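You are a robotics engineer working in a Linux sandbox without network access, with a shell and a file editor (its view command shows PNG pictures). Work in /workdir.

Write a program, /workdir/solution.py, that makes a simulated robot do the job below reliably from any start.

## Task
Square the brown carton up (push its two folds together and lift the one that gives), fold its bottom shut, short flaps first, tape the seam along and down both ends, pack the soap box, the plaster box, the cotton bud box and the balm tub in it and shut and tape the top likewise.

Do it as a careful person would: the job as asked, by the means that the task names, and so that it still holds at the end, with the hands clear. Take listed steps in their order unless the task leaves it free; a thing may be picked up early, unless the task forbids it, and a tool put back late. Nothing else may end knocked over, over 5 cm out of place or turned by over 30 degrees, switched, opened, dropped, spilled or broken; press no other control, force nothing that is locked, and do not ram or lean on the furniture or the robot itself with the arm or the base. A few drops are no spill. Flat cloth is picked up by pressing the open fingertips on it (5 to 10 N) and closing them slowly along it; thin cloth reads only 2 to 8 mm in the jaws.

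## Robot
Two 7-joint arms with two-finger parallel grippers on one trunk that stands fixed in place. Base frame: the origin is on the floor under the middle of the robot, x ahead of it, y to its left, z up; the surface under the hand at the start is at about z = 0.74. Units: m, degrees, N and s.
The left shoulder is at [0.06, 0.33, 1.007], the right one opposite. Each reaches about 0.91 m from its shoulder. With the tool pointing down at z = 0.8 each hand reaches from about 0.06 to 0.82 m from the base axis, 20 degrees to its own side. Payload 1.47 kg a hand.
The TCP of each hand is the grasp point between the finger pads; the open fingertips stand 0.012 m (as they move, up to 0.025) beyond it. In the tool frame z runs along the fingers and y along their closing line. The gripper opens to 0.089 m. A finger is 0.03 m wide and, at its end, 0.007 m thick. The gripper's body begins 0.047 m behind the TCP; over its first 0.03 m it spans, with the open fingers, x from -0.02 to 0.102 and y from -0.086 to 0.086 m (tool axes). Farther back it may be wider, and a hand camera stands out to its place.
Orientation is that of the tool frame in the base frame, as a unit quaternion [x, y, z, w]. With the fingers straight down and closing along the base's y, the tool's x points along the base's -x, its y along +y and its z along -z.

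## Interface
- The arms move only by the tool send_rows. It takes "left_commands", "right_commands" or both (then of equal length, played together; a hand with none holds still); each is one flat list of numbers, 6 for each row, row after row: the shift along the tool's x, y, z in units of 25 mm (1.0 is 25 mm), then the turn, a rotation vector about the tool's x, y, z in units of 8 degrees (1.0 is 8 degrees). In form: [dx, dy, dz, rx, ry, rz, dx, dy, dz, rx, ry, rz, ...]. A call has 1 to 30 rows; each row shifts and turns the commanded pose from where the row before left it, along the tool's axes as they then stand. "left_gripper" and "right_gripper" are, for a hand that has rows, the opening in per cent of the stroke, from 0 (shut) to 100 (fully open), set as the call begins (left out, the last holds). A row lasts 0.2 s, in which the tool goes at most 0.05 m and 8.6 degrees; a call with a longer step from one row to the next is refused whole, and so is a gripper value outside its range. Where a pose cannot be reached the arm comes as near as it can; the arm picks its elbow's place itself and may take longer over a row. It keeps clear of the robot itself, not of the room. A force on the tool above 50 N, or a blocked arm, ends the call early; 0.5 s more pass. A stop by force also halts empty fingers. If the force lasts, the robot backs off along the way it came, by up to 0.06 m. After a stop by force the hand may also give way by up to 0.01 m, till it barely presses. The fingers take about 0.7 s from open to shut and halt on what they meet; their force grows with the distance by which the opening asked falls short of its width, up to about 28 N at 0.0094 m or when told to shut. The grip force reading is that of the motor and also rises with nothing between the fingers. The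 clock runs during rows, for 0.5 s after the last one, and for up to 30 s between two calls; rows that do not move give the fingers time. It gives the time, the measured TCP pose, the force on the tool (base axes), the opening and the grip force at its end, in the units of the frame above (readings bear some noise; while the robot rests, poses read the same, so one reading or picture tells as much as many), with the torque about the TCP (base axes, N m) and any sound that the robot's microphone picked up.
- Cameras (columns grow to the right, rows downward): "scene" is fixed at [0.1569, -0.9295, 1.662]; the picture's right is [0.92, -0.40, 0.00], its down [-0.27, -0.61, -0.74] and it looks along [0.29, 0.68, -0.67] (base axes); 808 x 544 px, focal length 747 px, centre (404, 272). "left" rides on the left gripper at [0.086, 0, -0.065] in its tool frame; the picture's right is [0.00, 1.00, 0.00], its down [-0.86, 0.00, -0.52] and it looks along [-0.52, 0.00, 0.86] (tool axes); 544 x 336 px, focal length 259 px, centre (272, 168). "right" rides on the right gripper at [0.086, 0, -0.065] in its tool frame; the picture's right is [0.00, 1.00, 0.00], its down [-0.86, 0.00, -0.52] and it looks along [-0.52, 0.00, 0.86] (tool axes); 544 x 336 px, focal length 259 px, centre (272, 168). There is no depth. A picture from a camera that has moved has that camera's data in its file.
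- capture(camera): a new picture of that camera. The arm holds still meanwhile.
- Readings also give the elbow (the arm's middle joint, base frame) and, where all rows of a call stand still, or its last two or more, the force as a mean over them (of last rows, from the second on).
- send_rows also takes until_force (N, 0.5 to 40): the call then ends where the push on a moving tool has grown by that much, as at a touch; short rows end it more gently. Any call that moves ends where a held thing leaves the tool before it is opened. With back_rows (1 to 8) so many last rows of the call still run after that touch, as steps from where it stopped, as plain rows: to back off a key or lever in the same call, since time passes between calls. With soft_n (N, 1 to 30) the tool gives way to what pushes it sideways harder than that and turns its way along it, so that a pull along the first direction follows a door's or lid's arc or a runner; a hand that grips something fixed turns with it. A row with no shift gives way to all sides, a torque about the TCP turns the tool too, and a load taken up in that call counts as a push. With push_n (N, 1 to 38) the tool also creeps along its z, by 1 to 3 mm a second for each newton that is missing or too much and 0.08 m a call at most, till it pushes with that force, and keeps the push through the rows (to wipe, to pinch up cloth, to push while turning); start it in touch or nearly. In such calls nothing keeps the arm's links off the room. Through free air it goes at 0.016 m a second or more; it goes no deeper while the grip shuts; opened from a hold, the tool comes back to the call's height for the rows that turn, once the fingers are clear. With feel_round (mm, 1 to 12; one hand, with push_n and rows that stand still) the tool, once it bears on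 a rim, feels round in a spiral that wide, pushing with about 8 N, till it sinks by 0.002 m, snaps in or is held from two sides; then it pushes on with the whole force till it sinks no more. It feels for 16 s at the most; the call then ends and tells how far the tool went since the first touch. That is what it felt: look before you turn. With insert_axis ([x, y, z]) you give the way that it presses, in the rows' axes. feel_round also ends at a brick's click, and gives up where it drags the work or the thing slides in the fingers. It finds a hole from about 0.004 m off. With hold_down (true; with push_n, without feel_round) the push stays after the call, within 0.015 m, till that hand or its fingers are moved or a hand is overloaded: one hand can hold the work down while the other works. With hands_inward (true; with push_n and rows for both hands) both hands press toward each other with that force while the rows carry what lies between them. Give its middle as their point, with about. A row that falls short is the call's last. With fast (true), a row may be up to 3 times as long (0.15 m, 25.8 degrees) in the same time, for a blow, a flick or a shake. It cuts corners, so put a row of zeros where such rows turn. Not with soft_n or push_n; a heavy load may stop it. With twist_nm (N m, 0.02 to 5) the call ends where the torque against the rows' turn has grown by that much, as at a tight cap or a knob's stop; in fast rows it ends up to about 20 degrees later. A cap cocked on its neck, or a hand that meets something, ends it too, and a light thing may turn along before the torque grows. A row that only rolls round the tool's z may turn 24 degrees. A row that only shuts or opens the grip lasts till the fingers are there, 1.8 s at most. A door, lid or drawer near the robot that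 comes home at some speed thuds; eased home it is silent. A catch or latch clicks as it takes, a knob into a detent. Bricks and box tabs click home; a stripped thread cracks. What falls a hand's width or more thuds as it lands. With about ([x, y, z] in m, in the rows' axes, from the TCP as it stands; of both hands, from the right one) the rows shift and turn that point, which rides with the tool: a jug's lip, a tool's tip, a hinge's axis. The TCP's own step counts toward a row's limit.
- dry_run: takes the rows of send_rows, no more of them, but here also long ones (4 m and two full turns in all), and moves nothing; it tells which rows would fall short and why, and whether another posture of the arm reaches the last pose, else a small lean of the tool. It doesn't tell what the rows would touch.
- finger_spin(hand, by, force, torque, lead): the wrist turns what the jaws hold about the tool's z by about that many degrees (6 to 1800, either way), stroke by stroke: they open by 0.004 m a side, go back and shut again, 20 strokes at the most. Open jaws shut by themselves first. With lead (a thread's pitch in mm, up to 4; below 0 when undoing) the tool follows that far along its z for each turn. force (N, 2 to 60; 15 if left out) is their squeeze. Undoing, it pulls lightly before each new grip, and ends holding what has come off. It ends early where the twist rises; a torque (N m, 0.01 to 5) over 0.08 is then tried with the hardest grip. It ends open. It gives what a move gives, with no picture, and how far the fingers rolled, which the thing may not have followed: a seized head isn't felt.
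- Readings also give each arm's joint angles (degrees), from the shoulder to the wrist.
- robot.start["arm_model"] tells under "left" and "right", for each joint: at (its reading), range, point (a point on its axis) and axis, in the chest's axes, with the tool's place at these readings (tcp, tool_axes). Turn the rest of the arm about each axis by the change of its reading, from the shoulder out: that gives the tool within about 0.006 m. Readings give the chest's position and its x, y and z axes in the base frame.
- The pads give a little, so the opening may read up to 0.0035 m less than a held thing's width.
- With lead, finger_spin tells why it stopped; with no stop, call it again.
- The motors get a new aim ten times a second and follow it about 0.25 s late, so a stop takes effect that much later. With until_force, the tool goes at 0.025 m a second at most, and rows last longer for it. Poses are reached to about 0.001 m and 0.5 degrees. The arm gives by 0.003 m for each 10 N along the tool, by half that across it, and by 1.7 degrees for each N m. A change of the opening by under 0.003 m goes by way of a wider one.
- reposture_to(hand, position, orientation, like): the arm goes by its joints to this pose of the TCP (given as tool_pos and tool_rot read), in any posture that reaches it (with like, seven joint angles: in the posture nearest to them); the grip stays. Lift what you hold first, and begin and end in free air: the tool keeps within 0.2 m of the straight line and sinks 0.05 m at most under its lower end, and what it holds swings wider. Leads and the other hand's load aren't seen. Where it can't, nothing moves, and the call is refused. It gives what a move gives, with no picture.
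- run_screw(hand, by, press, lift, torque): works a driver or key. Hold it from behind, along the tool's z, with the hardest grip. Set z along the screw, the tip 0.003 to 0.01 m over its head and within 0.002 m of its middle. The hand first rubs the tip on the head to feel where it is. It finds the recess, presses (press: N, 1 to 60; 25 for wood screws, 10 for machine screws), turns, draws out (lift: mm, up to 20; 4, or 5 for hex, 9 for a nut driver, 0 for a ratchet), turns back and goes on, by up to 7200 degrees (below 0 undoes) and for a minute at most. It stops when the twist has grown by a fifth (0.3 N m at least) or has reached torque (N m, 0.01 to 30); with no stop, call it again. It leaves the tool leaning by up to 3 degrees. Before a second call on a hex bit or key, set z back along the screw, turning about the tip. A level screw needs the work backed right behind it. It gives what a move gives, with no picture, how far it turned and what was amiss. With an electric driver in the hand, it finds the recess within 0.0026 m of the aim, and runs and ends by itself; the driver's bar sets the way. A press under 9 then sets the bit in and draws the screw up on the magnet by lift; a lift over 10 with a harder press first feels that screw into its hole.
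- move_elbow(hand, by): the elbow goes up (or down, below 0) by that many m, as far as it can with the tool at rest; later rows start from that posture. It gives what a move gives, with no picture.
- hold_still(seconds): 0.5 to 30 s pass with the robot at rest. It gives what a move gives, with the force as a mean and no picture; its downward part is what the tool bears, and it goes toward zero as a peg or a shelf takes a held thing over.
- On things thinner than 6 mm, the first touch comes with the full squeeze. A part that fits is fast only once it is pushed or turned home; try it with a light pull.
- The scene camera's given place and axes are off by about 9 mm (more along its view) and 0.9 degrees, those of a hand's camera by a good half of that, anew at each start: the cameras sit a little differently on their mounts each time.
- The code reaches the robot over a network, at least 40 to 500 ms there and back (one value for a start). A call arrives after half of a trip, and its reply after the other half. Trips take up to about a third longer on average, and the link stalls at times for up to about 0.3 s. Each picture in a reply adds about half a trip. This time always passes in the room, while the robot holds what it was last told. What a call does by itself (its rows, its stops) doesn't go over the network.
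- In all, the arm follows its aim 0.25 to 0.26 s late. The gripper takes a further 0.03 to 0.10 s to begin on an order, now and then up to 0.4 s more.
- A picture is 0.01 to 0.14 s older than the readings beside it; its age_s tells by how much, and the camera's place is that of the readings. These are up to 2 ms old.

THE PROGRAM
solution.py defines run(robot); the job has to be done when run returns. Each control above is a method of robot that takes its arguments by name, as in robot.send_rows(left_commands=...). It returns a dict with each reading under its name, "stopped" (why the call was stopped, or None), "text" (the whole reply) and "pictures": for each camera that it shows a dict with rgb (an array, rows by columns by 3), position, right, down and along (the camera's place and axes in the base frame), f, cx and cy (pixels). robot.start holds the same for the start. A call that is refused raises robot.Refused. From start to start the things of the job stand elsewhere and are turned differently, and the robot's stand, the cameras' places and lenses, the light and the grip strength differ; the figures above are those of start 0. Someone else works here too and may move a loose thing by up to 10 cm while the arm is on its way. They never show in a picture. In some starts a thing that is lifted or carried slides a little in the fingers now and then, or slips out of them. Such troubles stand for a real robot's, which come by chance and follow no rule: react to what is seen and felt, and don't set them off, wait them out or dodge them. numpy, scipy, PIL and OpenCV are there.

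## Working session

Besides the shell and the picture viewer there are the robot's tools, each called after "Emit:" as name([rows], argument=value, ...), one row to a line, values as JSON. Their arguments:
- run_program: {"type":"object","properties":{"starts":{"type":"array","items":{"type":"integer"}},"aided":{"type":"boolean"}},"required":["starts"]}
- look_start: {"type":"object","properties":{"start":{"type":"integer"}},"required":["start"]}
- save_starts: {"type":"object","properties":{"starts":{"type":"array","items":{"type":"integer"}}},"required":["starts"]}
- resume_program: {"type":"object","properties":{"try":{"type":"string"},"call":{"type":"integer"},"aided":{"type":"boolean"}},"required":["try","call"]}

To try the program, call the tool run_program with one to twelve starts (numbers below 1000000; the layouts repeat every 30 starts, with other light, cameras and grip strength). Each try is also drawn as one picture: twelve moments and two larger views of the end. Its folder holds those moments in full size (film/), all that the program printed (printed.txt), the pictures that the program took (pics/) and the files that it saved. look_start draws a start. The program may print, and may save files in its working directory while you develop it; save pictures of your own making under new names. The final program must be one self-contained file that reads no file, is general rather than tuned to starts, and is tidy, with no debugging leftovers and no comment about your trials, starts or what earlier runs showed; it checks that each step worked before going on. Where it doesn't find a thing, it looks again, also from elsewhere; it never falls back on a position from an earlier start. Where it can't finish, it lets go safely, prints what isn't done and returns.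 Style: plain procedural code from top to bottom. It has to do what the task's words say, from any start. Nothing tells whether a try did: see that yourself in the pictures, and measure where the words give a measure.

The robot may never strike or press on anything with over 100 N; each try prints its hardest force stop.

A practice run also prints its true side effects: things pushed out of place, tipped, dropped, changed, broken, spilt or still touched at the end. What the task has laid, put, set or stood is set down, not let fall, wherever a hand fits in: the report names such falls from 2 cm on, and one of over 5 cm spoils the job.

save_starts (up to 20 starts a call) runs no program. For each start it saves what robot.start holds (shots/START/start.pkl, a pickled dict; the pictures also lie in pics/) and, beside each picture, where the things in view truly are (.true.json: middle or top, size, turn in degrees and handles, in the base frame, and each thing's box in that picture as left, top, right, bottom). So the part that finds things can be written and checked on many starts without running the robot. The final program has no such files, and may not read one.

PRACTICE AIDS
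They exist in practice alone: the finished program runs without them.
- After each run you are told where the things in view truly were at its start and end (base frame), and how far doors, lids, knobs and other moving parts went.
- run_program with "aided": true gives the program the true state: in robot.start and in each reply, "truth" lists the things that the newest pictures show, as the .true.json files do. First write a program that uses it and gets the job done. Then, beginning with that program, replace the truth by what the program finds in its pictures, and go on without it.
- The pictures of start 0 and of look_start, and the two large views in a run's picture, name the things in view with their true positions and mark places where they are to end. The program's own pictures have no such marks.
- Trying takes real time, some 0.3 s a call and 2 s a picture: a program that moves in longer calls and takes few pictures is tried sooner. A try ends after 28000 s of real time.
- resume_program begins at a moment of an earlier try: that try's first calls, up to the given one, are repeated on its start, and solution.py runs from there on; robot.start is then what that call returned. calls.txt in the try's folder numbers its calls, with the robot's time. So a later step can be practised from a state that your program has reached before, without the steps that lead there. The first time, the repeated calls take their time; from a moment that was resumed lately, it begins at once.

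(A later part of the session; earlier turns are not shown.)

Emit:
run_program(starts=[31,40,33,56,50,52,53,34,32,39,54,57], aided=true)

```text
start 31: the program ran to its end; ended at 850 s after 462 calls; force stops 0; side effects: none; picture: runs/049_start31/film.png
truly, at the start (base frame, m): brown carton middle [0.371, -0.055, 0.742], turned -90.0 degrees; soap box middle [0.554, 0.271, 0.761], turned 85.0 degrees; brown carton inside top [0.326, -0.055, 0.818], turned -90.0 degrees; plaster box middle [0.563, 0.361, 0.759], turned 85.0 degrees; cotton bud box middle [0.433, 0.283, 0.763], turned 85.0 degrees; balm tub middle [0.442, 0.373, 0.762], turned 85.0 degrees; brown carton left wall middle [0.371, -0.02, 0.748], turned to 2.0 degrees (shut 90.0, open 0.0); brown carton back wall middle [0.371, -0.205, 0.751], turned to 178.0 degrees (shut 90.0, open 0.0); brown carton left top flap middle [0.456, -0.02, 0.748], turned to 0.0 degrees (shut 90.0, open 0.0); brown carton front top flap middle [0.46, -0.055, 0.742], turned to 0.0 degrees (shut 90.0, open 0.0); brown carton left bottom flap middle [0.286, -0.02, 0.748], turned to 0.0 degrees (shut 90.0, open 0.0); brown carton front bottom flap middle [0.282, -0.055, 0.742], turned to 0.0 degrees (shut 90.0, open 0.0); brown carton back top flap middle [0.46, -0.205, 0.751], turned to 0.0 degrees (shut 90.0, open 0.0); brown carton back bottom flap middle [0.282, -0.205, 0.751], turned to 0.0 degrees (shut 90.0, open 0.0); brown carton right wall middle [0.371, -0.24, 0.744], turned to 2.0 degrees (shut 90.0, open 0.0); brown carton right top flap middle [0.456, -0.24, 0.744], turned to -0.0 degrees (shut 90.0, open 0.0)
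truly, at the end (base frame, m): brown carton middle [0.489, -0.093, 0.792], turned -94.0 degrees; brown carton right top flap middle [0.406, -0.162, 0.839], turned to 90.0 degrees (shut 90.0, open 0.0); brown carton left top flap middle [0.418, -0.015, 0.839], turned to 90.0 degrees (shut 90.0, open 0.0); brown carton right wall middle [0.403, -0.2, 0.792], turned to 89.5 degrees (shut 90.0, open 0.0); brown carton left wall middle [0.42, 0.023, 0.792], turned to 89.5 degrees (shut 90.0, open 0.0); brown carton back top flap middle [0.373, -0.086, 0.843], turned to 90.3 degrees (shut 90.0, open 0.0); brown carton front top flap middle [0.45, -0.09, 0.843], turned to 90.3 degrees (shut 90.0, open 0.0); brown carton back wall middle [0.335, -0.083, 0.792], turned to 90.5 degrees (shut 90.0, open 0.0); red tape gun middle [0.526, -0.463, 0.769], turned -13.0 degrees; goods board middle [0.497, 0.322, 0.744], turned 84.0 degrees; leaflet middle [0.705, -0.127, 0.873], turned -95.0 degrees
truly, parts that move: brown carton left wall turns from 90 (shut) to 0 (open) degrees: 2 at the start, 2 to 135 on the way, 89.5 at the end; brown carton back wall turns from 90 (shut) to 0 (open) degrees: 178 at the start, 45 to 178 on the way, 90.5 at the end; brown carton left top flap turns from 90 (shut) to 0 (open) degrees: 0 at the start, 0 to 138.6 on the way, 90 at the end; brown carton front top flap turns from 90 (shut) to 0 (open) degrees: 0 at the start, -2.6 to 90.3 on the way, 90.3 at the end; brown carton left bottom flap turns from 90 (shut) to 0 (open) degrees: 0 at the start, 0 to 141.7 on the way, 89.7 at the end; brown carton front bottom flap turns from 90 (shut) to 0 (open) degrees: 0 at the start, -0.2 to 90.3 on the way, 90 at the end; brown carton back top flap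 turns from 90 (shut) to 0 (open) degrees: 0 at the start, -3.7 to 90.3 on the way, 90.3 at the end; brown carton back bottom flap turns from 90 (shut) to 0 (open) degrees: 0 at the start, -0.2 to 90.3 on the way, 90 at the end
the tape parted
calls 462

start 40: the program ran to its end; ended at 914 s after 459 calls; force stops 0; side effects: none; picture: runs/049_start40/film.png
truly, at the start (base frame, m): brown carton middle [0.371, -0.005, 0.742], turned -90.0 degrees; brown carton inside top [0.326, -0.005, 0.818], turned -90.0 degrees; cotton bud box middle [0.427, 0.431, 0.763], turned -89.0 degrees; balm tub middle [0.428, 0.341, 0.762], turned -89.0 degrees; brown carton left top flap middle [0.456, 0.03, 0.748], turned to 0.0 degrees (shut 90.0, open 0.0); brown carton front top flap middle [0.46, -0.005, 0.742], turned to 0.0 degrees (shut 90.0, open 0.0); brown carton left wall middle [0.371, 0.03, 0.748], turned to 2.0 degrees (shut 90.0, open 0.0); brown carton left bottom flap middle [0.286, 0.03, 0.748], turned to 0.0 degrees (shut 90.0, open 0.0); brown carton back top flap middle [0.46, -0.155, 0.751], turned to 0.0 degrees (shut 90.0, open 0.0); brown carton front bottom flap middle [0.282, -0.005, 0.742], turned to 0.0 degrees (shut 90.0, open 0.0); leaflet middle [0.718, -0.076, 0.873], turned -81.0 degrees; brown carton back wall middle [0.371, -0.155, 0.751], turned to 178.0 degrees (shut 90.0, open 0.0); goods board middle [0.367, 0.385, 0.744], turned -89.0 degrees; brown carton right top flap middle [0.456, -0.19, 0.744], turned to -0.0 degrees (shut 90.0, open 0.0); brown carton right wall middle [0.371, -0.19, 0.744], turned to 2.0 degrees (shut 90.0, open 0.0); brown carton back bottom flap middle [0.282, -0.155, 0.751], turned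 to 0.0 degrees (shut 90.0, open 0.0)
truly, at the end (base frame, m): brown carton middle [0.485, -0.096, 0.792], turned -93.0 degrees; brown carton right top flap middle [0.405, -0.166, 0.839], turned to 90.0 degrees (shut 90.0, open 0.0); brown carton left top flap middle [0.412, -0.018, 0.839], turned to 90.0 degrees (shut 90.0, open 0.0); brown carton right wall middle [0.403, -0.204, 0.792], turned to 89.7 degrees (shut 90.0, open 0.0); brown carton left wall middle [0.414, 0.02, 0.792], turned to 89.7 degrees (shut 90.0, open 0.0); brown carton front top flap middle [0.447, -0.094, 0.843], turned to 90.3 degrees (shut 90.0, open 0.0); brown carton back top flap middle [0.37, -0.09, 0.843], turned to 90.3 degrees (shut 90.0, open 0.0); red tape gun middle [0.555, -0.416, 0.769], turned 18.0 degrees; brown carton back wall middle [0.331, -0.088, 0.792], turned to 90.3 degrees (shut 90.0, open 0.0); goods board middle [0.367, 0.385, 0.744], turned -89.0 degrees; leaflet middle [0.718, -0.076, 0.873], turned -81.0 degrees
truly, parts that move: brown carton left top flap turns from 90 (shut) to 0 (open) degrees: 0 at the start, 0 to 138.6 on the way, 90 at the end; brown carton front top flap turns from 90 (shut) to 0 (open) degrees: 0 at the start, -2.4 to 90.3 on the way, 90.3 at the end; brown carton left wall turns from 90 (shut) to 0 (open) degrees: 2 at the start, 2 to 135 on the way, 89.7 at the end; brown carton left bottom flap turns from 90 (shut) to 0 (open) degrees: 0 at the start, 0 to 141.8 on the way, 89.7 at the end; brown carton back top flap turns from 90 (shut) to 0 (open) degrees: 0 at the start, -4.2 to 90.3 on the way, 90.3 at the end; brown carton front bottom flap turns from 90 (shut) to 0 (open) degrees: 0 at the start, 0 to 90.3 on the way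, 90 at the end; brown carton back wall turns from 90 (shut) to 0 (open) degrees: 178 at the start, 45 to 178 on the way, 90.3 at the end; brown carton right top flap turns from 90 (shut) to 0 (open) degrees: -0 at the start, -0 to 137.7 on the way, 90 at the end
the tape parted
calls 459

start 33: the program ran to its end; ended at 920 s after 463 calls; force stops 0; side effects: none; picture: runs/049_start33/film.png
truly, at the start (base frame, m): brown carton middle [0.371, -0.055, 0.742], turned -90.0 degrees; soap box middle [0.428, 0.356, 0.761], turned -95.0 degrees; brown carton inside top [0.326, -0.055, 0.818], turned -90.0 degrees; plaster box middle [0.421, 0.266, 0.759], turned -95.0 degrees; cotton bud box middle [0.549, 0.346, 0.763], turned -95.0 degrees; balm tub middle [0.542, 0.257, 0.762], turned -95.0 degrees; goods board middle [0.486, 0.306, 0.744], turned -95.0 degrees; brown carton back top flap middle [0.46, -0.205, 0.751], turned to 0.0 degrees (shut 90.0, open 0.0); brown carton front top flap middle [0.46, -0.055, 0.742], turned to 0.0 degrees (shut 90.0, open 0.0); brown carton left top flap middle [0.456, -0.02, 0.748], turned to 0.0 degrees (shut 90.0, open 0.0); brown carton back wall middle [0.371, -0.205, 0.751], turned to 178.0 degrees (shut 90.0, open 0.0); brown carton left wall middle [0.371, -0.02, 0.748], turned to 2.0 degrees (shut 90.0, open 0.0); brown carton back bottom flap middle [0.282, -0.205, 0.751], turned to 0.0 degrees (shut 90.0, open 0.0); brown carton front bottom flap middle [0.282, -0.055, 0.742], turned to 0.0 degrees (shut 90.0, open 0.0); brown carton left bottom flap middle [0.286, -0.02, 0.748], turned to 0.0 degrees (shut 90.0, open 0.0); leaflet middle [0.736, -0.127, 0.873], turned -97.0 degrees
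truly, at the end (base frame, m): brown carton middle [0.486, -0.098, 0.792], turned -92.0 degrees; brown carton right top flap middle [0.406, -0.169, 0.839], turned to 90.0 degrees (shut 90.0, open 0.0); brown carton left top flap middle [0.413, -0.021, 0.839], turned to 90.0 degrees (shut 90.0, open 0.0); brown carton right wall middle [0.405, -0.207, 0.792], turned to 89.5 degrees (shut 90.0, open 0.0); brown carton left wall middle [0.414, 0.017, 0.792], turned to 89.5 degrees (shut 90.0, open 0.0); brown carton back top flap middle [0.371, -0.094, 0.843], turned to 90.3 degrees (shut 90.0, open 0.0); brown carton front top flap middle [0.448, -0.096, 0.843], turned to 90.3 degrees (shut 90.0, open 0.0); red tape gun middle [0.502, -0.456, 0.769], turned -3.0 degrees; goods board middle [0.486, 0.306, 0.744], turned -95.0 degrees; brown carton back wall middle [0.333, -0.092, 0.792], turned to 90.5 degrees (shut 90.0, open 0.0); leaflet middle [0.736, -0.127, 0.873], turned -97.0 degrees
truly, parts that move: brown carton back top flap turns from 90 (shut) to 0 (open) degrees: 0 at the start, -2.7 to 90.3 on the way, 90.3 at the end; brown carton front top flap turns from 90 (shut) to 0 (open) degrees: 0 at the start, -3 to 90.3 on the way, 90.3 at the end; brown carton left top flap turns from 90 (shut) to 0 (open) degrees: 0 at the start, 0 to 138.6 on the way, 90 at the end; brown carton back wall turns from 90 (shut) to 0 (open) degrees: 178 at the start, 45 to 178 on the way, 90.5 at the end; brown carton left wall turns from 90 (shut) to 0 (open) degrees: 2 at the start, 2 to 135 on the way, 89.5 at the end; brown carton back bottom flap turns from 90 (shut) to 0 (open) degrees: 0 at the start, 0 to 90.3 on the way, 90 at the end; brown carton front bottom flap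 turns from 90 (shut) to 0 (open) degrees: 0 at the start, 0 to 90.3 on the way, 90 at the end; brown carton left bottom flap turns from 90 (shut) to 0 (open) degrees: 0 at the start, 0 to 141.9 on the way, 89.7 at the end
the tape parted
calls 463

start 56: the program ran to its end; ended at 939 s after 461 calls; force stops 0; side effects: none; picture: runs/049_start56/film.png
truly, at the start (base frame, m): brown carton middle [0.371, -0.055, 0.742], turned -90.0 degrees; soap box middle [0.322, 0.386, 0.761], turned -98.0 degrees; brown carton inside top [0.326, -0.055, 0.818], turned -90.0 degrees; plaster box middle [0.309, 0.297, 0.759], turned -98.0 degrees; cotton bud box middle [0.442, 0.369, 0.763], turned -98.0 degrees; balm tub middle [0.429, 0.28, 0.762], turned -98.0 degrees; brown carton left top flap middle [0.456, -0.02, 0.748], turned to 0.0 degrees (shut 90.0, open 0.0); brown carton front top flap middle [0.46, -0.055, 0.742], turned to 0.0 degrees (shut 90.0, open 0.0); brown carton left wall middle [0.371, -0.02, 0.748], turned to 2.0 degrees (shut 90.0, open 0.0); brown carton back top flap middle [0.46, -0.205, 0.751], turned to 0.0 degrees (shut 90.0, open 0.0); brown carton back wall middle [0.371, -0.205, 0.751], turned to 178.0 degrees (shut 90.0, open 0.0); brown carton left bottom flap middle [0.286, -0.02, 0.748], turned to 0.0 degrees (shut 90.0, open 0.0); brown carton front bottom flap middle [0.282, -0.055, 0.742], turned to 0.0 degrees (shut 90.0, open 0.0); brown carton right top flap middle [0.456, -0.24, 0.744], turned to -0.0 degrees (shut 90.0, open 0.0); leaflet middle [0.72, -0.122, 0.873], turned -89.0 degrees; brown carton right wall middle [0.371, -0.24, 0.744], turned to 2.0 degrees (shut 90.0, open 0.0)
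truly, at the end (base frame, m): brown carton middle [0.484, -0.092, 0.792], turned -92.0 degrees; brown carton right top flap middle [0.404, -0.163, 0.839], turned to 90.0 degrees (shut 90.0, open 0.0); brown carton left top flap middle [0.41, -0.016, 0.839], turned to 90.0 degrees (shut 90.0, open 0.0); brown carton right wall middle [0.402, -0.201, 0.792], turned to 89.6 degrees (shut 90.0, open 0.0); brown carton left wall middle [0.411, 0.023, 0.792], turned to 89.6 degrees (shut 90.0, open 0.0); brown carton front top flap middle [0.445, -0.09, 0.843], turned to 90.3 degrees (shut 90.0, open 0.0); brown carton back top flap middle [0.368, -0.088, 0.843], turned to 90.3 degrees (shut 90.0, open 0.0); red tape gun middle [0.459, -0.467, 0.769], turned 2.0 degrees; brown carton back wall middle [0.33, -0.087, 0.792], turned to 90.4 degrees (shut 90.0, open 0.0); goods board middle [0.376, 0.333, 0.744], turned -98.0 degrees; leaflet middle [0.72, -0.122, 0.873], turned -89.0 degrees
truly, parts that move: brown carton left top flap turns from 90 (shut) to 0 (open) degrees: 0 at the start, 0 to 138.3 on the way, 90 at the end; brown carton front top flap turns from 90 (shut) to 0 (open) degrees: 0 at the start, -2.5 to 90.3 on the way, 90.3 at the end; brown carton left wall turns from 90 (shut) to 0 (open) degrees: 2 at the start, 2 to 135 on the way, 89.6 at the end; brown carton back top flap turns from 90 (shut) to 0 (open) degrees: 0 at the start, -3.8 to 90.3 on the way, 90.3 at the end; brown carton back wall turns from 90 (shut) to 0 (open) degrees: 178 at the start, 45 to 178 on the way, 90.4 at the end; brown carton left bottom flap turns from 90 (shut) to 0 (open) degrees: 0 at the start, 0 to 141.5 on the way, 89.7 at the end; brown carton front bottom flap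 turns from 90 (shut) to 0 (open) degrees: 0 at the start, 0 to 90.3 on the way, 90 at the end; brown carton right top flap turns from 90 (shut) to 0 (open) degrees: -0 at the start, -0 to 137.9 on the way, 90 at the end
the tape parted
calls 461

start 50: the program ran to its end; ended at 1024 s after 463 calls; force stops 0; side effects: none; picture: runs/049_start50/film.png
truly, at the start (base frame, m): brown carton middle [0.571, -0.055, 0.742], turned -90.0 degrees; soap box middle [0.581, 0.265, 0.761], turned 3.0 degrees; brown carton inside top [0.526, -0.055, 0.818], turned -90.0 degrees; plaster box middle [0.671, 0.271, 0.759], turned 3.0 degrees; cotton bud box middle [0.574, 0.387, 0.763], turned 3.0 degrees; balm tub middle [0.664, 0.392, 0.762], turned 3.0 degrees; brown carton left bottom flap middle [0.486, -0.02, 0.748], turned to 0.0 degrees (shut 90.0, open 0.0); brown carton front bottom flap middle [0.482, -0.055, 0.742], turned to 0.0 degrees (shut 90.0, open 0.0); brown carton left wall middle [0.571, -0.02, 0.748], turned to 2.0 degrees (shut 90.0, open 0.0); brown carton back bottom flap middle [0.482, -0.205, 0.751], turned to 0.0 degrees (shut 90.0, open 0.0); brown carton back wall middle [0.571, -0.205, 0.751], turned to 178.0 degrees (shut 90.0, open 0.0); brown carton left top flap middle [0.656, -0.02, 0.748], turned to 0.0 degrees (shut 90.0, open 0.0); brown carton front top flap middle [0.66, -0.055, 0.742], turned to 0.0 degrees (shut 90.0, open 0.0); brown carton back top flap middle [0.66, -0.205, 0.751], turned to 0.0 degrees (shut 90.0, open 0.0); goods board middle [0.622, 0.33, 0.744], turned 3.0 degrees
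truly, at the end (base frame, m): brown carton middle [0.563, -0.09, 0.792], turned -92.0 degrees; brown carton right top flap middle [0.484, -0.162, 0.839], turned to 90.0 degrees (shut 90.0, open 0.0); brown carton left top flap middle [0.489, -0.014, 0.839], turned to 90.0 degrees (shut 90.0, open 0.0); brown carton right wall middle [0.483, -0.2, 0.792], turned to 89.6 degrees (shut 90.0, open 0.0); brown carton left wall middle [0.489, 0.024, 0.792], turned to 89.6 degrees (shut 90.0, open 0.0); brown carton front top flap middle [0.525, -0.089, 0.843], turned to 90.3 degrees (shut 90.0, open 0.0); brown carton back top flap middle [0.448, -0.088, 0.843], turned to 90.3 degrees (shut 90.0, open 0.0); red tape gun middle [0.596, -0.47, 0.769], turned 6.0 degrees; brown carton back wall middle [0.41, -0.087, 0.792], turned to 90.4 degrees (shut 90.0, open 0.0); goods board middle [0.622, 0.33, 0.744], turned 3.0 degrees
truly, parts that move: brown carton left bottom flap turns from 90 (shut) to 0 (open) degrees: 0 at the start, 0 to 141.8 on the way, 89.7 at the end; brown carton front bottom flap turns from 90 (shut) to 0 (open) degrees: 0 at the start, 0 to 90.3 on the way, 90 at the end; brown carton left wall turns from 90 (shut) to 0 (open) degrees: 2 at the start, 2 to 135 on the way, 89.6 at the end; brown carton back bottom flap turns from 90 (shut) to 0 (open) degrees: 0 at the start, 0 to 90.3 on the way, 90 at the end; brown carton back wall turns from 90 (shut) to 0 (open) degrees: 178 at the start, 45 to 178 on the way, 90.4 at the end; brown carton left top flap turns from 90 (shut) to 0 (open) degrees: 0 at the start, 0 to 138.7 on the way, 90 at the end; brown carton front top flap turns from 90 (shut) to 0 (open) degrees: 0 at the start, -2.4 to 90.3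 on the way, 90.3 at the end; brown carton back top flap turns from 90 (shut) to 0 (open) degrees: 0 at the start, -3.1 to 90.3 on the way, 90.3 at the end
the tape parted
calls 463

start 52: the program ran to its end; ended at 200 s after 101 calls; force stops 0; side effects: carton back bottom is still touched; carton front bottom is still touched; picture: runs/049_start52/film.png
truly, at the start (base frame, m): brown carton middle [0.571, 0.045, 0.742], turned -90.0 degrees; soap box middle [0.524, 0.355, 0.761], turned -90.0 degrees; brown carton inside top [0.526, 0.045, 0.818], turned -90.0 degrees; plaster box middle [0.524, 0.265, 0.759], turned -90.0 degrees; cotton bud box middle [0.646, 0.355, 0.763], turned -90.0 degrees; balm tub middle [0.646, 0.265, 0.762], turned -90.0 degrees; brown carton back bottom flap middle [0.482, -0.105, 0.751], turned to 0.0 degrees (shut 90.0, open 0.0); brown carton front bottom flap middle [0.482, 0.045, 0.742], turned to 0.0 degrees (shut 90.0, open 0.0); brown carton left bottom flap middle [0.486, 0.08, 0.748], turned to 0.0 degrees (shut 90.0, open 0.0); brown carton back wall middle [0.571, -0.105, 0.751], turned to 178.0 degrees (shut 90.0, open 0.0); brown carton left wall middle [0.571, 0.08, 0.748], turned to 2.0 degrees (shut 90.0, open 0.0); brown carton back top flap middle [0.66, -0.105, 0.751], turned to 0.0 degrees (shut 90.0, open 0.0); brown carton front top flap middle [0.66, 0.045, 0.742], turned to 0.0 degrees (shut 90.0, open 0.0); brown carton left top flap middle [0.656, 0.08, 0.748], turned to 0.0 degrees (shut 90.0, open 0.0); goods board middle [0.586, 0.31, 0.744], turned -90.0 degrees; leaflet middle [0.852, -0.021, 0.873], turned -89.0 degrees
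truly, at the end (base frame, m): brown carton middle [0.411, -0.092, 0.866], turned -98.0 degrees; soap box middle [0.524, 0.355, 0.761], turned -90.0 degrees; brown carton inside top [0.487, -0.103, 0.911], turned -98.0 degrees; plaster box middle [0.524, 0.265, 0.759], turned -90.0 degrees; cotton bud box middle [0.646, 0.355, 0.763], turned -90.0 degrees; balm tub middle [0.646, 0.265, 0.762], turned -90.0 degrees; brown carton right bottom flap middle [0.478, -0.179, 0.913], turned to 90.0 degrees (shut 90.0, open 0.0); brown carton back bottom flap middle [0.525, -0.115, 0.917], turned to 90.3 degrees (shut 90.0, open 0.0); brown carton front bottom flap middle [0.449, -0.097, 0.917], turned to 90.3 degrees (shut 90.0, open 0.0); brown carton left bottom flap middle [0.496, -0.033, 0.913], turned to 90.0 degrees (shut 90.0, open 0.0); brown carton back wall middle [0.562, -0.121, 0.866], turned to 92.6 degrees (shut 90.0, open 0.0); brown carton right wall middle [0.471, -0.217, 0.866], turned to 87.4 degrees (shut 90.0, open 0.0); brown carton left wall middle [0.503, 0.004, 0.866], turned to 87.4 degrees (shut 90.0, open 0.0); brown carton back top flap middle [0.559, -0.12, 0.778], turned to 4.4 degrees (shut 90.0, open 0.0); brown carton front top flap middle [0.41, -0.092, 0.778], turned to -1.9 degrees (shut 90.0, open 0.0); brown carton left top flap middle [0.503, 0.004, 0.781], turned to -0.0 degrees (shut 90.0, open 0.0)
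truly, parts that move: brown carton back bottom flap turns from 90 (shut) to 0 (open) degrees: 0 at the start, 0 to 90.3 on the way, 90.3 at the end; brown carton front bottom flap turns from 90 (shut) to 0 (open) degrees: 0 at the start, 0 to 90.3 on the way, 90.3 at the end; brown carton left bottom flap turns from 90 (shut) to 0 (open) degrees: 0 at the start, 0 to 141.3 on the way, 90 at the end; brown carton back wall turns from 90 (shut) to 0 (open) degrees: 178 at the start, 45 to 178 on the way, 92.6 at the end; brown carton left wall turns from 90 (shut) to 0 (open) degrees: 2 at the start, 2 to 135 on the way, 87.4 at the end; brown carton back top flap turns from 90 (shut) to 0 (open) degrees: 0 at the start, 0 to 4.5 on the way, 4.4 at the end; brown carton front top flap turns from 90 (shut) to 0 (open) degrees: 0 at the start, -2.3 to 0.7 on the way, -1.9 at the end; brown carton left top flap turns from 90 (shut) to 0 (open) degrees: 0 at the start, 0 to 0 on the way, -0 at the end
Traceback (most recent call last):
  File "solution.py", line 819, in run
    try: _run(_Proxy(robot,_SRC,_N))
         ~~~~^^^^^^^^^^^^^^^^^^^^^^^
  File "solution.py", line 746, in run
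    shut_and_tape()
    ~~~~~~~~~~~~~^^
  File "solution.py", line 733, in shut_and_tape
    take_gun()
    ~~~~~~~~^^
  File "solution.py", line 538, in take_gun
    raise Trouble("the fingers did not get the gun's handle")
<run_path>.Trouble: the fingers did not get the gun's handle

calls 101

start 53: the program ran to its end; ended at 223 s after 110 calls; force stops 0; side effects: carton back bottom is still touched; carton front bottom is still touched; picture: runs/049_start53/film.png
truly, at the start (base frame, m): brown carton middle [0.568, -0.004, 0.742], turned -89.0 degrees; soap box middle [0.751, 0.345, 0.761], turned 99.0 degrees; brown carton inside top [0.523, -0.005, 0.818], turned -89.0 degrees; plaster box middle [0.737, 0.434, 0.759], turned 99.0 degrees; cotton bud box middle [0.631, 0.325, 0.763], turned 99.0 degrees; balm tub middle [0.616, 0.414, 0.762], turned 99.0 degrees; brown carton front bottom flap middle [0.479, -0.006, 0.742], turned to 0.0 degrees (shut 90.0, open 0.0); brown carton left bottom flap middle [0.483, 0.03, 0.748], turned to 0.0 degrees (shut 90.0, open 0.0); brown carton back bottom flap middle [0.481, -0.156, 0.751], turned to 0.0 degrees (shut 90.0, open 0.0); brown carton left wall middle [0.567, 0.031, 0.748], turned to 2.0 degrees (shut 90.0, open 0.0); brown carton back wall middle [0.57, -0.154, 0.751], turned to 178.0 degrees (shut 90.0, open 0.0); brown carton right bottom flap middle [0.486, -0.191, 0.744], turned to -0.0 degrees (shut 90.0, open 0.0); brown carton right wall middle [0.571, -0.19, 0.744], turned to 2.0 degrees (shut 90.0, open 0.0); brown carton front top flap middle [0.657, -0.003, 0.742], turned to 0.0 degrees (shut 90.0, open 0.0); brown carton left top flap middle [0.652, 0.032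, 0.748], turned to 0.0 degrees (shut 90.0, open 0.0); brown carton back top flap middle [0.659, -0.153, 0.751], turned to 0.0 degrees (shut 90.0, open 0.0)
truly, at the end (base frame, m): brown carton middle [0.409, -0.118, 0.866], turned -98.0 degrees; soap box middle [0.751, 0.345, 0.761], turned 99.0 degrees; brown carton inside top [0.485, -0.129, 0.911], turned -98.0 degrees; plaster box middle [0.737, 0.434, 0.759], turned 99.0 degrees; cotton bud box middle [0.631, 0.325, 0.763], turned 99.0 degrees; balm tub middle [0.616, 0.414, 0.762], turned 99.0 degrees; brown carton right bottom flap middle [0.475, -0.205, 0.913], turned to 90.0 degrees (shut 90.0, open 0.0); brown carton back bottom flap middle [0.522, -0.14, 0.917], turned to 90.3 degrees (shut 90.0, open 0.0); brown carton front bottom flap middle [0.446, -0.123, 0.917], turned to 90.3 degrees (shut 90.0, open 0.0); brown carton left bottom flap middle [0.493, -0.059, 0.913], turned to 90.0 degrees (shut 90.0, open 0.0); brown carton right wall middle [0.468, -0.242, 0.866], turned to 87.5 degrees (shut 90.0, open 0.0); brown carton back wall middle [0.56, -0.146, 0.866], turned to 92.5 degrees (shut 90.0, open 0.0); brown carton left wall middle [0.5, -0.021, 0.866], turned to 87.5 degrees (shut 90.0, open 0.0); brown carton right top flap middle [0.468, -0.242, 0.781], turned to 0.0 degrees (shut 90.0, open 0.0); brown carton back top flap middle [0.557, -0.145, 0.778], turned to 4.0 degrees (shut 90.0, open 0.0); brown carton front top flap middle [0.408, -0.118, 0.778], turned to -1.3 degrees (shut 90.0, open 0.0)
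truly, parts that move: brown carton front bottom flap turns from 90 (shut) to 0 (open) degrees: 0 at the start, 0 to 90.3 on the way, 90.3 at the end; brown carton left bottom flap turns from 90 (shut) to 0 (open) degrees: 0 at the start, 0 to 142 on the way, 90 at the end; brown carton back bottom flap turns from 90 (shut) to 0 (open) degrees: 0 at the start, 0 to 90.3 on the way, 90.3 at the end; brown carton left wall turns from 90 (shut) to 0 (open) degrees: 2 at the start, 2 to 135 on the way, 87.5 at the end; brown carton back wall turns from 90 (shut) to 0 (open) degrees: 178 at the start, 45 to 178 on the way, 92.5 at the end; brown carton right bottom flap turns from 90 (shut) to 0 (open) degrees: -0 at the start, -0 to 142.6 on the way, 90 at the end; brown carton right wall turns from 90 (shut) to 0 (open) degrees: 2 at the start, 2 to 135 on the way, 87.5 at the end; brown carton front top flap turns from 90 (shut) to 0 (open) degrees: 0 at the start, -2 to 0.4 on the way, -1.3 at the end
t,_SRC,_N))
         ~~~~^^^^^^^^^^^^^^^^^^^^^^^
  File "solution.py", line 746, in run
    shut_and_tape()
    ~~~~~~~~~~~~~^^
  File "solution.py", line 734, in shut_and_tape
    tape_seam()
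    ~~~~~~~~~^^
  File "solution.py", line 617, in tape_seam
    go(gun_at(box, s, height, lean, aside), step=0.03, spin=5)
    ~~^^^^^^^^^^^^^^^^^^^^^^^^^^^^^^^^^^^^^^^^^^^^^^^^^^^^^^^^
  File "solution.py", line 221, in go
    return play({hand: between(S[hand], pose, int(np.ceil(rows))) for hand, pose in targets.items()}, widths, **options)
  File "solution.py", line 200, in play
    raise Trouble("a thing slipped out of the %s hand" % hand)
<run_path>.Trouble: a thing slipped out of the right hand

calls 110

start 34: the program ran to its end; ended at 230 s after 109 calls; force stops 0; side effects: carton back bottom is still touched; carton front bottom is still touched; picture: runs/049_start34/film.png
truly, at the start (base frame, m): brown carton middle [0.571, -0.055, 0.742], turned -90.0 degrees; soap box middle [0.522, 0.261, 0.761], turned -91.0 degrees; brown carton inside top [0.526, -0.055, 0.818], turned -90.0 degrees; plaster box middle [0.52, 0.171, 0.759], turned -91.0 degrees; cotton bud box middle [0.644, 0.259, 0.763], turned -91.0 degrees; balm tub middle [0.642, 0.169, 0.762], turned -91.0 degrees; brown carton back bottom flap middle [0.482, -0.205, 0.751], turned to 0.0 degrees (shut 90.0, open 0.0); brown carton front bottom flap middle [0.482, -0.055, 0.742], turned to 0.0 degrees (shut 90.0, open 0.0); brown carton left bottom flap middle [0.486, -0.02, 0.748], turned to 0.0 degrees (shut 90.0, open 0.0); brown carton back wall middle [0.571, -0.205, 0.751], turned to 178.0 degrees (shut 90.0, open 0.0); brown carton left wall middle [0.571, -0.02, 0.748], turned to 2.0 degrees (shut 90.0, open 0.0); brown carton back top flap middle [0.66, -0.205, 0.751], turned to 0.0 degrees (shut 90.0, open 0.0); brown carton front top flap middle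 [0.66, -0.055, 0.742], turned to 0.0 degrees (shut 90.0, open 0.0); brown carton left top flap middle [0.656, -0.02, 0.748], turned to 0.0 degrees (shut 90.0, open 0.0); goods board middle [0.583, 0.215, 0.744], turned -91.0 degrees; red tape gun middle [0.621, -0.47, 0.769], turned 13.0 degrees
truly, at the end (base frame, m): brown carton middle [0.409, -0.117, 0.866], turned -98.0 degrees; soap box middle [0.522, 0.261, 0.761], turned -91.0 degrees; brown carton inside top [0.485, -0.128, 0.911], turned -98.0 degrees; plaster box middle [0.52, 0.171, 0.759], turned -91.0 degrees; cotton bud box middle [0.644, 0.259, 0.763], turned -91.0 degrees; balm tub middle [0.642, 0.169, 0.762], turned -91.0 degrees; brown carton right bottom flap middle [0.475, -0.204, 0.913], turned to 90.0 degrees (shut 90.0, open 0.0); brown carton back bottom flap middle [0.522, -0.139, 0.917], turned to 90.3 degrees (shut 90.0, open 0.0); brown carton front bottom flap middle [0.447, -0.123, 0.917], turned to 90.3 degrees (shut 90.0, open 0.0); brown carton left bottom flap middle [0.494, -0.058, 0.913], turned to 90.0 degrees (shut 90.0, open 0.0); brown carton back wall middle [0.56, -0.144, 0.866], turned to 91.9 degrees (shut 90.0, open 0.0); brown carton right wall middle [0.468, -0.241, 0.866], turned to 88.1 degrees (shut 90.0, open 0.0); brown carton left wall middle [0.501, -0.02, 0.866], turned to 88.1 degrees (shut 90.0, open 0.0); brown carton right top flap middle [0.468, -0.241, 0.781], turned to 0.0 degrees (shut 90.0, open 0.0); brown carton back top flap middle [0.558, -0.144, 0.778], turned to 3.8 degrees (shut 90.0, open 0.0); brown carton front top flap middle [0.408, -0.117, 0.778], turned to -1.4 degrees (shut 90.0, open 0.0)
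truly, parts that move: brown carton back bottom flap turns from 90 (shut) to 0 (open) degrees: 0 at the start, 0 to 90.3 on the way, 90.3 at the end; brown carton front bottom flap turns from 90 (shut) to 0 (open) degrees: 0 at the start, 0 to 90.3 on the way, 90.3 at the end; brown carton left bottom flap turns from 90 (shut) to 0 (open) degrees: 0 at the start, 0 to 139.8 on the way, 90 at the end; brown carton back wall turns from 90 (shut) to 0 (open) degrees: 178 at the start, 45 to 178 on the way, 91.9 at the end; brown carton left wall turns from 90 (shut) to 0 (open) degrees: 2 at the start, 2 to 135 on the way, 88.1 at the end; brown carton back top flap turns from 90 (shut) to 0 (open) degrees: 0 at the start, 0 to 3.8 on the way, 3.8 at the end; brown carton front top flap turns from 90 (shut) to 0 (open) degrees: 0 at the start, -1.7 to 0.5 on the way, -1.4 at the end; brown carton left top flap turns from 90 (shut) to 0 (open) degrees: 0 at the start, 0 to 0 on the way, -0 at the end
()
    ~~~~~~~~~~~~~^^
  File "solution.py", line 733, in shut_and_tape
    take_gun()
    ~~~~~~~~^^
  File "solution.py", line 543, in take_gun
    go({"right": (np.array([S["work"][0] + 0.06, S["work"][1] - 0.28, 1.08]), tool_axes(-Z, X))}, step=0.02, spin=4)
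    ~~^^^^^^^^^^^^^^^^^^^^^^^^^^^^^^^^^^^^^^^^^^^^^^^^^^^^^^^^^^^^^^^^^^^^^^^^^^^^^^^^^^^^^^^^^^^^^^^^^^^^^^^^^^^^^^
  File "solution.py", line 221, in go
    return play({hand: between(S[hand], pose, int(np.ceil(rows))) for hand, pose in targets.items()}, widths, **options)
  File "solution.py", line 200, in play
    raise Trouble("a thing slipped out of the %s hand" % hand)
<run_path>.Trouble: a thing slipped out of the right hand

calls 109

start 32: the program ran to its end; ended at 818 s after 379 calls; force stops 0; side effects: carton back top is still touched; carton front top is still touched; tape gun is still touched; picture: runs/049_start32/film.png
truly, at the start (base frame, m): brown carton middle [0.421, -0.055, 0.742], turned -90.0 degrees; soap box middle [0.441, 0.281, 0.761], turned 59.0 degrees; brown carton inside top [0.376, -0.055, 0.818], turned -90.0 degrees; plaster box middle [0.488, 0.358, 0.759], turned 59.0 degrees; cotton bud box middle [0.337, 0.344, 0.763], turned 59.0 degrees; balm tub middle [0.383, 0.421, 0.762], turned 59.0 degrees; brown carton left top flap middle [0.506, -0.02, 0.748], turned to 0.0 degrees (shut 90.0, open 0.0); brown carton front top flap middle [0.51, -0.055, 0.742], turned to 0.0 degrees (shut 90.0, open 0.0); brown carton left wall middle [0.421, -0.02, 0.748], turned to 2.0 degrees (shut 90.0, open 0.0); brown carton back top flap middle [0.51, -0.205, 0.751], turned to 0.0 degrees (shut 90.0, open 0.0); brown carton back wall middle [0.421, -0.205, 0.751], turned to 178.0 degrees (shut 90.0, open 0.0); brown carton right top flap middle [0.506, -0.24, 0.744], turned to -0.0 degrees (shut 90.0, open 0.0); brown carton left bottom flap middle [0.336, -0.02, 0.748], turned to 0.0 degrees (shut 90.0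, open 0.0); goods board middle [0.411, 0.351, 0.744], turned 59.0 degrees; brown carton front bottom flap middle [0.332, -0.055, 0.742], turned to 0.0 degrees (shut 90.0, open 0.0); leaflet middle [0.795, -0.18, 0.873], turned -93.0 degrees
truly, at the end (base frame, m): brown carton middle [0.487, -0.095, 0.792], turned -93.0 degrees; soap box middle [0.456, -0.138, 0.762], turned 176.0 degrees; brown carton inside top [0.41, -0.09, 0.748], turned -93.0 degrees; plaster box middle [0.384, -0.135, 0.76], turned 174.0 degrees; cotton bud box middle [0.457, -0.049, 0.764], turned -5.0 degrees; balm tub middle [0.387, -0.043, 0.764], turned -35.0 degrees; brown carton back top flap middle [0.372, -0.089, 0.843], turned to 90.3 degrees (shut 90.0, open 0.0); brown carton right top flap middle [0.406, -0.164, 0.839], turned to 90.0 degrees (shut 90.0, open 0.0); brown carton front top flap middle [0.449, -0.092, 0.843], turned to 90.3 degrees (shut 90.0, open 0.0); brown carton left top flap middle [0.415, -0.017, 0.839], turned to 90.0 degrees (shut 90.0, open 0.0); brown carton back wall middle [0.333, -0.087, 0.792], turned to 90.5 degrees (shut 90.0, open 0.0); brown carton right wall middle [0.404, -0.202, 0.792], turned to 89.5 degrees (shut 90.0, open 0.0); brown carton back bottom flap middle [0.371, -0.089, 0.742], turned to 90.0 degrees (shut 90.0, open 0.0); brown carton front bottom flap middle [0.449, -0.092, 0.742], turned to 90.0 degrees (shut 90.0, open 0.0); brown carton left wall middle [0.416, 0.021, 0.792], turned to 89.5 degrees (shut 90.0, open 0.0); brown carton left bottom flap middle [0.415, -0.017, 0.745], turned to 89.7 degrees (shut 90.0, open 0.0)
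truly, parts that move: brown carton left top flap turns from 90 (shut) to 0 (open) degrees: 0 at the start, 0 to 138.5 on the way, 90 at the end; brown carton front top flap turns from 90 (shut) to 0 (open) degrees: 0 at the start, -2.7 to 90.3 on the way, 90.3 at the end; brown carton left wall turns from 90 (shut) to 0 (open) degrees: 2 at the start, 2 to 135 on the way, 89.5 at the end; brown carton back top flap turns from 90 (shut) to 0 (open) degrees: 0 at the start, -4.1 to 90.3 on the way, 90.3 at the end; brown carton back wall turns from 90 (shut) to 0 (open) degrees: 178 at the start, 45 to 178 on the way, 90.5 at the end; brown carton right top flap turns from 90 (shut) to 0 (open) degrees: -0 at the start, -0 to 137.9 on the way, 90 at the end; brown carton left bottom flap turns from 90 (shut) to 0 (open) degrees: 0 at the start, 0 to 140.9 on the way, 89.7 at the end; brown carton front bottom flap turns from 90 (shut) to 0 (open) degrees: 0 at the start, -1.5 to 90.3 on the way, 90 at the end
Traceback (most recent call last):
  File "solution.py", line 819, in run
    try: _run(_Proxy(robot,_SRC,_N))
         ~~~~^^^^^^^^^^^^^^^^^^^^^^^
  File "solution.py", line 751, in run
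    shut_and_tape()
    ~~~~~~~~~~~~~^^
  File "solution.py", line 734, in shut_and_tape
    tape_seam()
    ~~~~~~~~~^^
  File "solution.py", line 618, in tape_seam
    see_held_gun()
    ~~~~~~~~~~~~^^
  File "solution.py", line 300, in see_held_gun
    g=photos(['right'])['red tape gun']; p,R=measured('right'); c=R.T@(np.array(g['centre'])-p); h=R.T@(np.array(g['handles'][0])-p); d=c-h
      ~~~~~~~~~~~~~~~~~^^^^^^^^^^^^^^^^
KeyError: 'red tape gun'

calls 379

start 39: the program ran to its end; ended at 213 s after 101 calls; force stops 0; side effects: carton back bottom is still touched; carton front bottom is still touched; picture: runs/049_start39/film.png
truly, at the start (base frame, m): brown carton middle [0.521, -0.055, 0.742], turned -90.0 degrees; soap box middle [0.576, 0.418, 0.761], turned -125.0 degrees; brown carton inside top [0.476, -0.055, 0.818], turned -90.0 degrees; plaster box middle [0.524, 0.345, 0.759], turned -125.0 degrees; cotton bud box middle [0.675, 0.348, 0.763], turned -125.0 degrees; balm tub middle [0.623, 0.274, 0.762], turned -125.0 degrees; brown carton left bottom flap middle [0.436, -0.02, 0.748], turned to 0.0 degrees (shut 90.0, open 0.0); brown carton front bottom flap middle [0.432, -0.055, 0.742], turned to 0.0 degrees (shut 90.0, open 0.0); brown carton left wall middle [0.521, -0.02, 0.748], turned to 2.0 degrees (shut 90.0, open 0.0); brown carton back bottom flap middle [0.432, -0.205, 0.751], turned to 0.0 degrees (shut 90.0, open 0.0); brown carton left top flap middle [0.606, -0.02, 0.748], turned to 0.0 degrees (shut 90.0, open 0.0); brown carton back wall middle [0.521, -0.205, 0.751], turned to 178.0 degrees (shut 90.0, open 0.0); brown carton front top flap middle [0.61, -0.055, 0.742], turned to 0.0 degrees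 (shut 90.0, open 0.0); brown carton right bottom flap middle [0.436, -0.24, 0.744], turned to -0.0 degrees (shut 90.0, open 0.0); brown carton right wall middle [0.521, -0.24, 0.744], turned to 2.0 degrees (shut 90.0, open 0.0); brown carton back top flap middle [0.61, -0.205, 0.751], turned to 0.0 degrees (shut 90.0, open 0.0)
truly, at the end (base frame, m): brown carton middle [0.363, -0.118, 0.866], turned -98.0 degrees; soap box middle [0.576, 0.418, 0.761], turned -125.0 degrees; brown carton inside top [0.439, -0.128, 0.911], turned -98.0 degrees; plaster box middle [0.524, 0.345, 0.759], turned -125.0 degrees; cotton bud box middle [0.675, 0.348, 0.763], turned -125.0 degrees; balm tub middle [0.623, 0.274, 0.762], turned -125.0 degrees; brown carton right bottom flap middle [0.43, -0.205, 0.913], turned to 90.0 degrees (shut 90.0, open 0.0); brown carton back bottom flap middle [0.476, -0.14, 0.917], turned to 90.3 degrees (shut 90.0, open 0.0); brown carton front bottom flap middle [0.401, -0.123, 0.917], turned to 90.3 degrees (shut 90.0, open 0.0); brown carton left bottom flap middle [0.447, -0.058, 0.913], turned to 90.0 degrees (shut 90.0, open 0.0); brown carton right wall middle [0.424, -0.242, 0.866], turned to 87.5 degrees (shut 90.0, open 0.0); brown carton back wall middle [0.514, -0.145, 0.866], turned to 92.5 degrees (shut 90.0, open 0.0); brown carton left wall middle [0.453, -0.021, 0.866], turned to 87.5 degrees (shut 90.0, open 0.0); red tape gun middle [0.597, -0.475, 0.769], turned 13.0 degrees; brown carton back top flap middle [0.511, -0.144, 0.778], turned to 4.5 degrees (shut 90.0, open 0.0); brown carton front top flap middle [0.361, -0.118, 0.778], turned to -2.3 degrees (shut 90.0, open 0.0)
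truly, parts that move: brown carton left bottom flap turns from 90 (shut) to 0 (open) degrees: 0 at the start, 0 to 141.2 on the way, 90 at the end; brown carton front bottom flap turns from 90 (shut) to 0 (open) degrees: 0 at the start, 0 to 90.3 on the way, 90.3 at the end; brown carton left wall turns from 90 (shut) to 0 (open) degrees: 2 at the start, 2 to 135 on the way, 87.5 at the end; brown carton back bottom flap turns from 90 (shut) to 0 (open) degrees: 0 at the start, 0 to 90.3 on the way, 90.3 at the end; brown carton left top flap turns from 90 (shut) to 0 (open) degrees: 0 at the start, 0 to 0 on the way, -0 at the end; brown carton back wall turns from 90 (shut) to 0 (open) degrees: 178 at the start, 45 to 178 on the way, 92.5 at the end; brown carton front top flap turns from 90 (shut) to 0 (open) degrees: 0 at the start, -3.1 to 0.7 on the way, -2.3 at the end; brown carton right bottom flap turns from 90 (shut) to 0 (open) degrees: -0 at the start, -0 to 143.2 on the way, 90 at the end
Traceback (most recent call last):
  File "solution.py", line 819, in run
    try: _run(_Proxy(robot,_SRC,_N))
         ~~~~^^^^^^^^^^^^^^^^^^^^^^^
  File "solution.py", line 746, in run
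    shut_and_tape()
    ~~~~~~~~~~~~~^^
  File "solution.py", line 733, in shut_and_tape
    take_gun()
    ~~~~~~~~^^
  File "solution.py", line 538, in take_gun
    raise Trouble("the fingers did not get the gun's handle")
<run_path>.Trouble: the fingers did not get the gun's handle

calls 101

start 54: the program ran to its end; ended at 856 s after 454 calls; force stops 0; side effects: none; picture: runs/049_start54/film.png
truly, at the start (base frame, m): brown carton middle [0.471, -0.055, 0.742], turned -90.0 degrees; soap box middle [0.682, 0.253, 0.761], turned 89.0 degrees; brown carton inside top [0.426, -0.055, 0.818], turned -90.0 degrees; plaster box middle [0.684, 0.342, 0.759], turned 89.0 degrees; cotton bud box middle [0.56, 0.255, 0.763], turned 89.0 degrees; balm tub middle [0.562, 0.345, 0.762], turned 89.0 degrees; brown carton left wall middle [0.471, -0.02, 0.748], turned to 2.0 degrees (shut 90.0, open 0.0); brown carton left bottom flap middle [0.386, -0.02, 0.748], turned to 0.0 degrees (shut 90.0, open 0.0); brown carton front bottom flap middle [0.382, -0.055, 0.742], turned to 0.0 degrees (shut 90.0, open 0.0); brown carton left top flap middle [0.556, -0.02, 0.748], turned to 0.0 degrees (shut 90.0, open 0.0); brown carton front top flap middle [0.56, -0.055, 0.742], turned to 0.0 degrees (shut 90.0, open 0.0); brown carton back wall middle [0.471, -0.205, 0.751], turned to 178.0 degrees (shut 90.0, open 0.0); brown carton back bottom flap middle [0.382, -0.205, 0.751], turned to 0.0 degrees (shut 90.0, open 0.0); brown carton back top flap middle [0.56, -0.205, 0.751], turned to 0.0 degrees (shut 90.0, open 0.0); brown carton right wall middle [0.471, -0.24, 0.744], turned to 2.0 degrees (shut 90.0, open 0.0); brown carton right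 bottom flap middle [0.386, -0.24, 0.744], turned to -0.0 degrees (shut 90.0, open 0.0)
truly, at the end (base frame, m): brown carton middle [0.49, -0.092, 0.792], turned -94.0 degrees; brown carton right top flap middle [0.407, -0.161, 0.839], turned to 90.0 degrees (shut 90.0, open 0.0); brown carton left top flap middle [0.418, -0.014, 0.839], turned to 90.0 degrees (shut 90.0, open 0.0); brown carton right wall middle [0.405, -0.199, 0.792], turned to 89.5 degrees (shut 90.0, open 0.0); brown carton left wall middle [0.421, 0.024, 0.792], turned to 89.5 degrees (shut 90.0, open 0.0); brown carton front top flap middle [0.452, -0.09, 0.843], turned to 90.3 degrees (shut 90.0, open 0.0); brown carton back top flap middle [0.374, -0.085, 0.843], turned to 90.3 degrees (shut 90.0, open 0.0); red tape gun middle [0.518, -0.445, 0.769], turned 4.0 degrees; brown carton back wall middle [0.336, -0.082, 0.792], turned to 90.5 degrees (shut 90.0, open 0.0); goods board middle [0.621, 0.299, 0.744], turned 89.0 degrees
truly, parts that move: brown carton left wall turns from 90 (shut) to 0 (open) degrees: 2 at the start, 2 to 135 on the way, 89.5 at the end; brown carton left bottom flap turns from 90 (shut) to 0 (open) degrees: 0 at the start, 0 to 140.9 on the way, 89.7 at the end; brown carton front bottom flap turns from 90 (shut) to 0 (open) degrees: 0 at the start, 0 to 90.3 on the way, 90 at the end; brown carton left top flap turns from 90 (shut) to 0 (open) degrees: 0 at the start, 0 to 138.7 on the way, 90 at the end; brown carton front top flap turns from 90 (shut) to 0 (open) degrees: 0 at the start, -2.1 to 90.3 on the way, 90.3 at the end; brown carton back wall turns from 90 (shut) to 0 (open) degrees: 178 at the start, 45 to 178 on the way, 90.5 at the end;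 brown carton back bottom flap turns from 90 (shut) to 0 (open) degrees: 0 at the start, 0 to 90.3 on the way, 90 at the end; brown carton back top flap turns from 90 (shut) to 0 (open) degrees: 0 at the start, -2.6 to 90.3 on the way, 90.3 at the end
the tape parted
calls 454

start 57: the program ran to its end; ended at 887 s after 459 calls; force stops 0; side effects: none; picture: runs/049_start57/film.png
truly, at the start (base frame, m): soap box middle [0.482, 0.336, 0.761], turned 69.0 degrees; brown carton inside top [0.376, -0.005, 0.818], turned -90.0 degrees; plaster box middle [0.514, 0.42, 0.759], turned 69.0 degrees; cotton bud box middle [0.368, 0.379, 0.763], turned 69.0 degrees; balm tub middle [0.401, 0.463, 0.762], turned 69.0 degrees; goods board middle [0.44, 0.4, 0.744], turned 69.0 degrees; brown carton front top flap middle [0.51, -0.005, 0.742], turned to 0.0 degrees (shut 90.0, open 0.0); brown carton left top flap middle [0.506, 0.03, 0.748], turned to 0.0 degrees (shut 90.0, open 0.0); brown carton back top flap middle [0.51, -0.155, 0.751], turned to 0.0 degrees (shut 90.0, open 0.0); brown carton left wall middle [0.421, 0.03, 0.748], turned to 2.0 degrees (shut 90.0, open 0.0); brown carton back wall middle [0.421, -0.155, 0.751], turned to 178.0 degrees (shut 90.0, open 0.0); leaflet middle [0.801, -0.108, 0.873], turned -93.0 degrees; brown carton left bottom flap middle [0.336, 0.03, 0.748], turned to 0.0 degrees (shut 90.0, open 0.0); brown carton front bottom flap middle [0.332, -0.005, 0.742], turned to 0.0 degrees (shut 90.0, open 0.0); brown carton back bottom flap middle [0.332, -0.155, 0.751], turned to 0.0 degrees (shut 90.0, open 0.0); red tape gun middle [0.483, -0.39, 0.769], turned 0.0 degrees
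truly, at the end (base frame, m): brown carton middle [0.487, -0.093, 0.792], turned -92.0 degrees; brown carton right top flap middle [0.406, -0.164, 0.839], turned to 90.0 degrees (shut 90.0, open 0.0); brown carton left top flap middle [0.413, -0.017, 0.839], turned to 90.0 degrees (shut 90.0, open 0.0); brown carton right wall middle [0.405, -0.202, 0.792], turned to 89.6 degrees (shut 90.0, open 0.0); brown carton left wall middle [0.414, 0.022, 0.792], turned to 89.6 degrees (shut 90.0, open 0.0); red tape gun middle [0.501, -0.392, 0.769], turned 0.0 degrees; brown carton front top flap middle [0.448, -0.091, 0.843], turned to 90.3 degrees (shut 90.0, open 0.0); brown carton back top flap middle [0.371, -0.089, 0.843], turned to 90.3 degrees (shut 90.0, open 0.0); brown carton back wall middle [0.333, -0.087, 0.792], turned to 90.4 degrees (shut 90.0, open 0.0); goods board middle [0.44, 0.4, 0.744], turned 69.0 degrees
truly, parts that move: brown carton front top flap turns from 90 (shut) to 0 (open) degrees: 0 at the start, -2 to 90.3 on the way, 90.3 at the end; brown carton left top flap turns from 90 (shut) to 0 (open) degrees: 0 at the start, 0 to 138.2 on the way, 90 at the end; brown carton back top flap turns from 90 (shut) to 0 (open) degrees: 0 at the start, -3.1 to 90.3 on the way, 90.3 at the end; brown carton left wall turns from 90 (shut) to 0 (open) degrees: 2 at the start, 2 to 135 on the way, 89.6 at the end; brown carton back wall turns from 90 (shut) to 0 (open) degrees: 178 at the start, 45 to 178 on the way, 90.4 at the end; brown carton left bottom flap turns from 90 (shut) to 0 (open) degrees: 0 at the start, 0 to 140.7 on the way, 89.7 at the end; brown carton front bottom flap turns from 90 (shut) to 0 (open) degrees: 0 at the start, 0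 to 90.3 on the way, 90 at the end; brown carton back bottom flap turns from 90 (shut) to 0 (open) degrees: 0 at the start, 0 to 90.3 on the way, 90 at the end
the tape parted
calls 459
```

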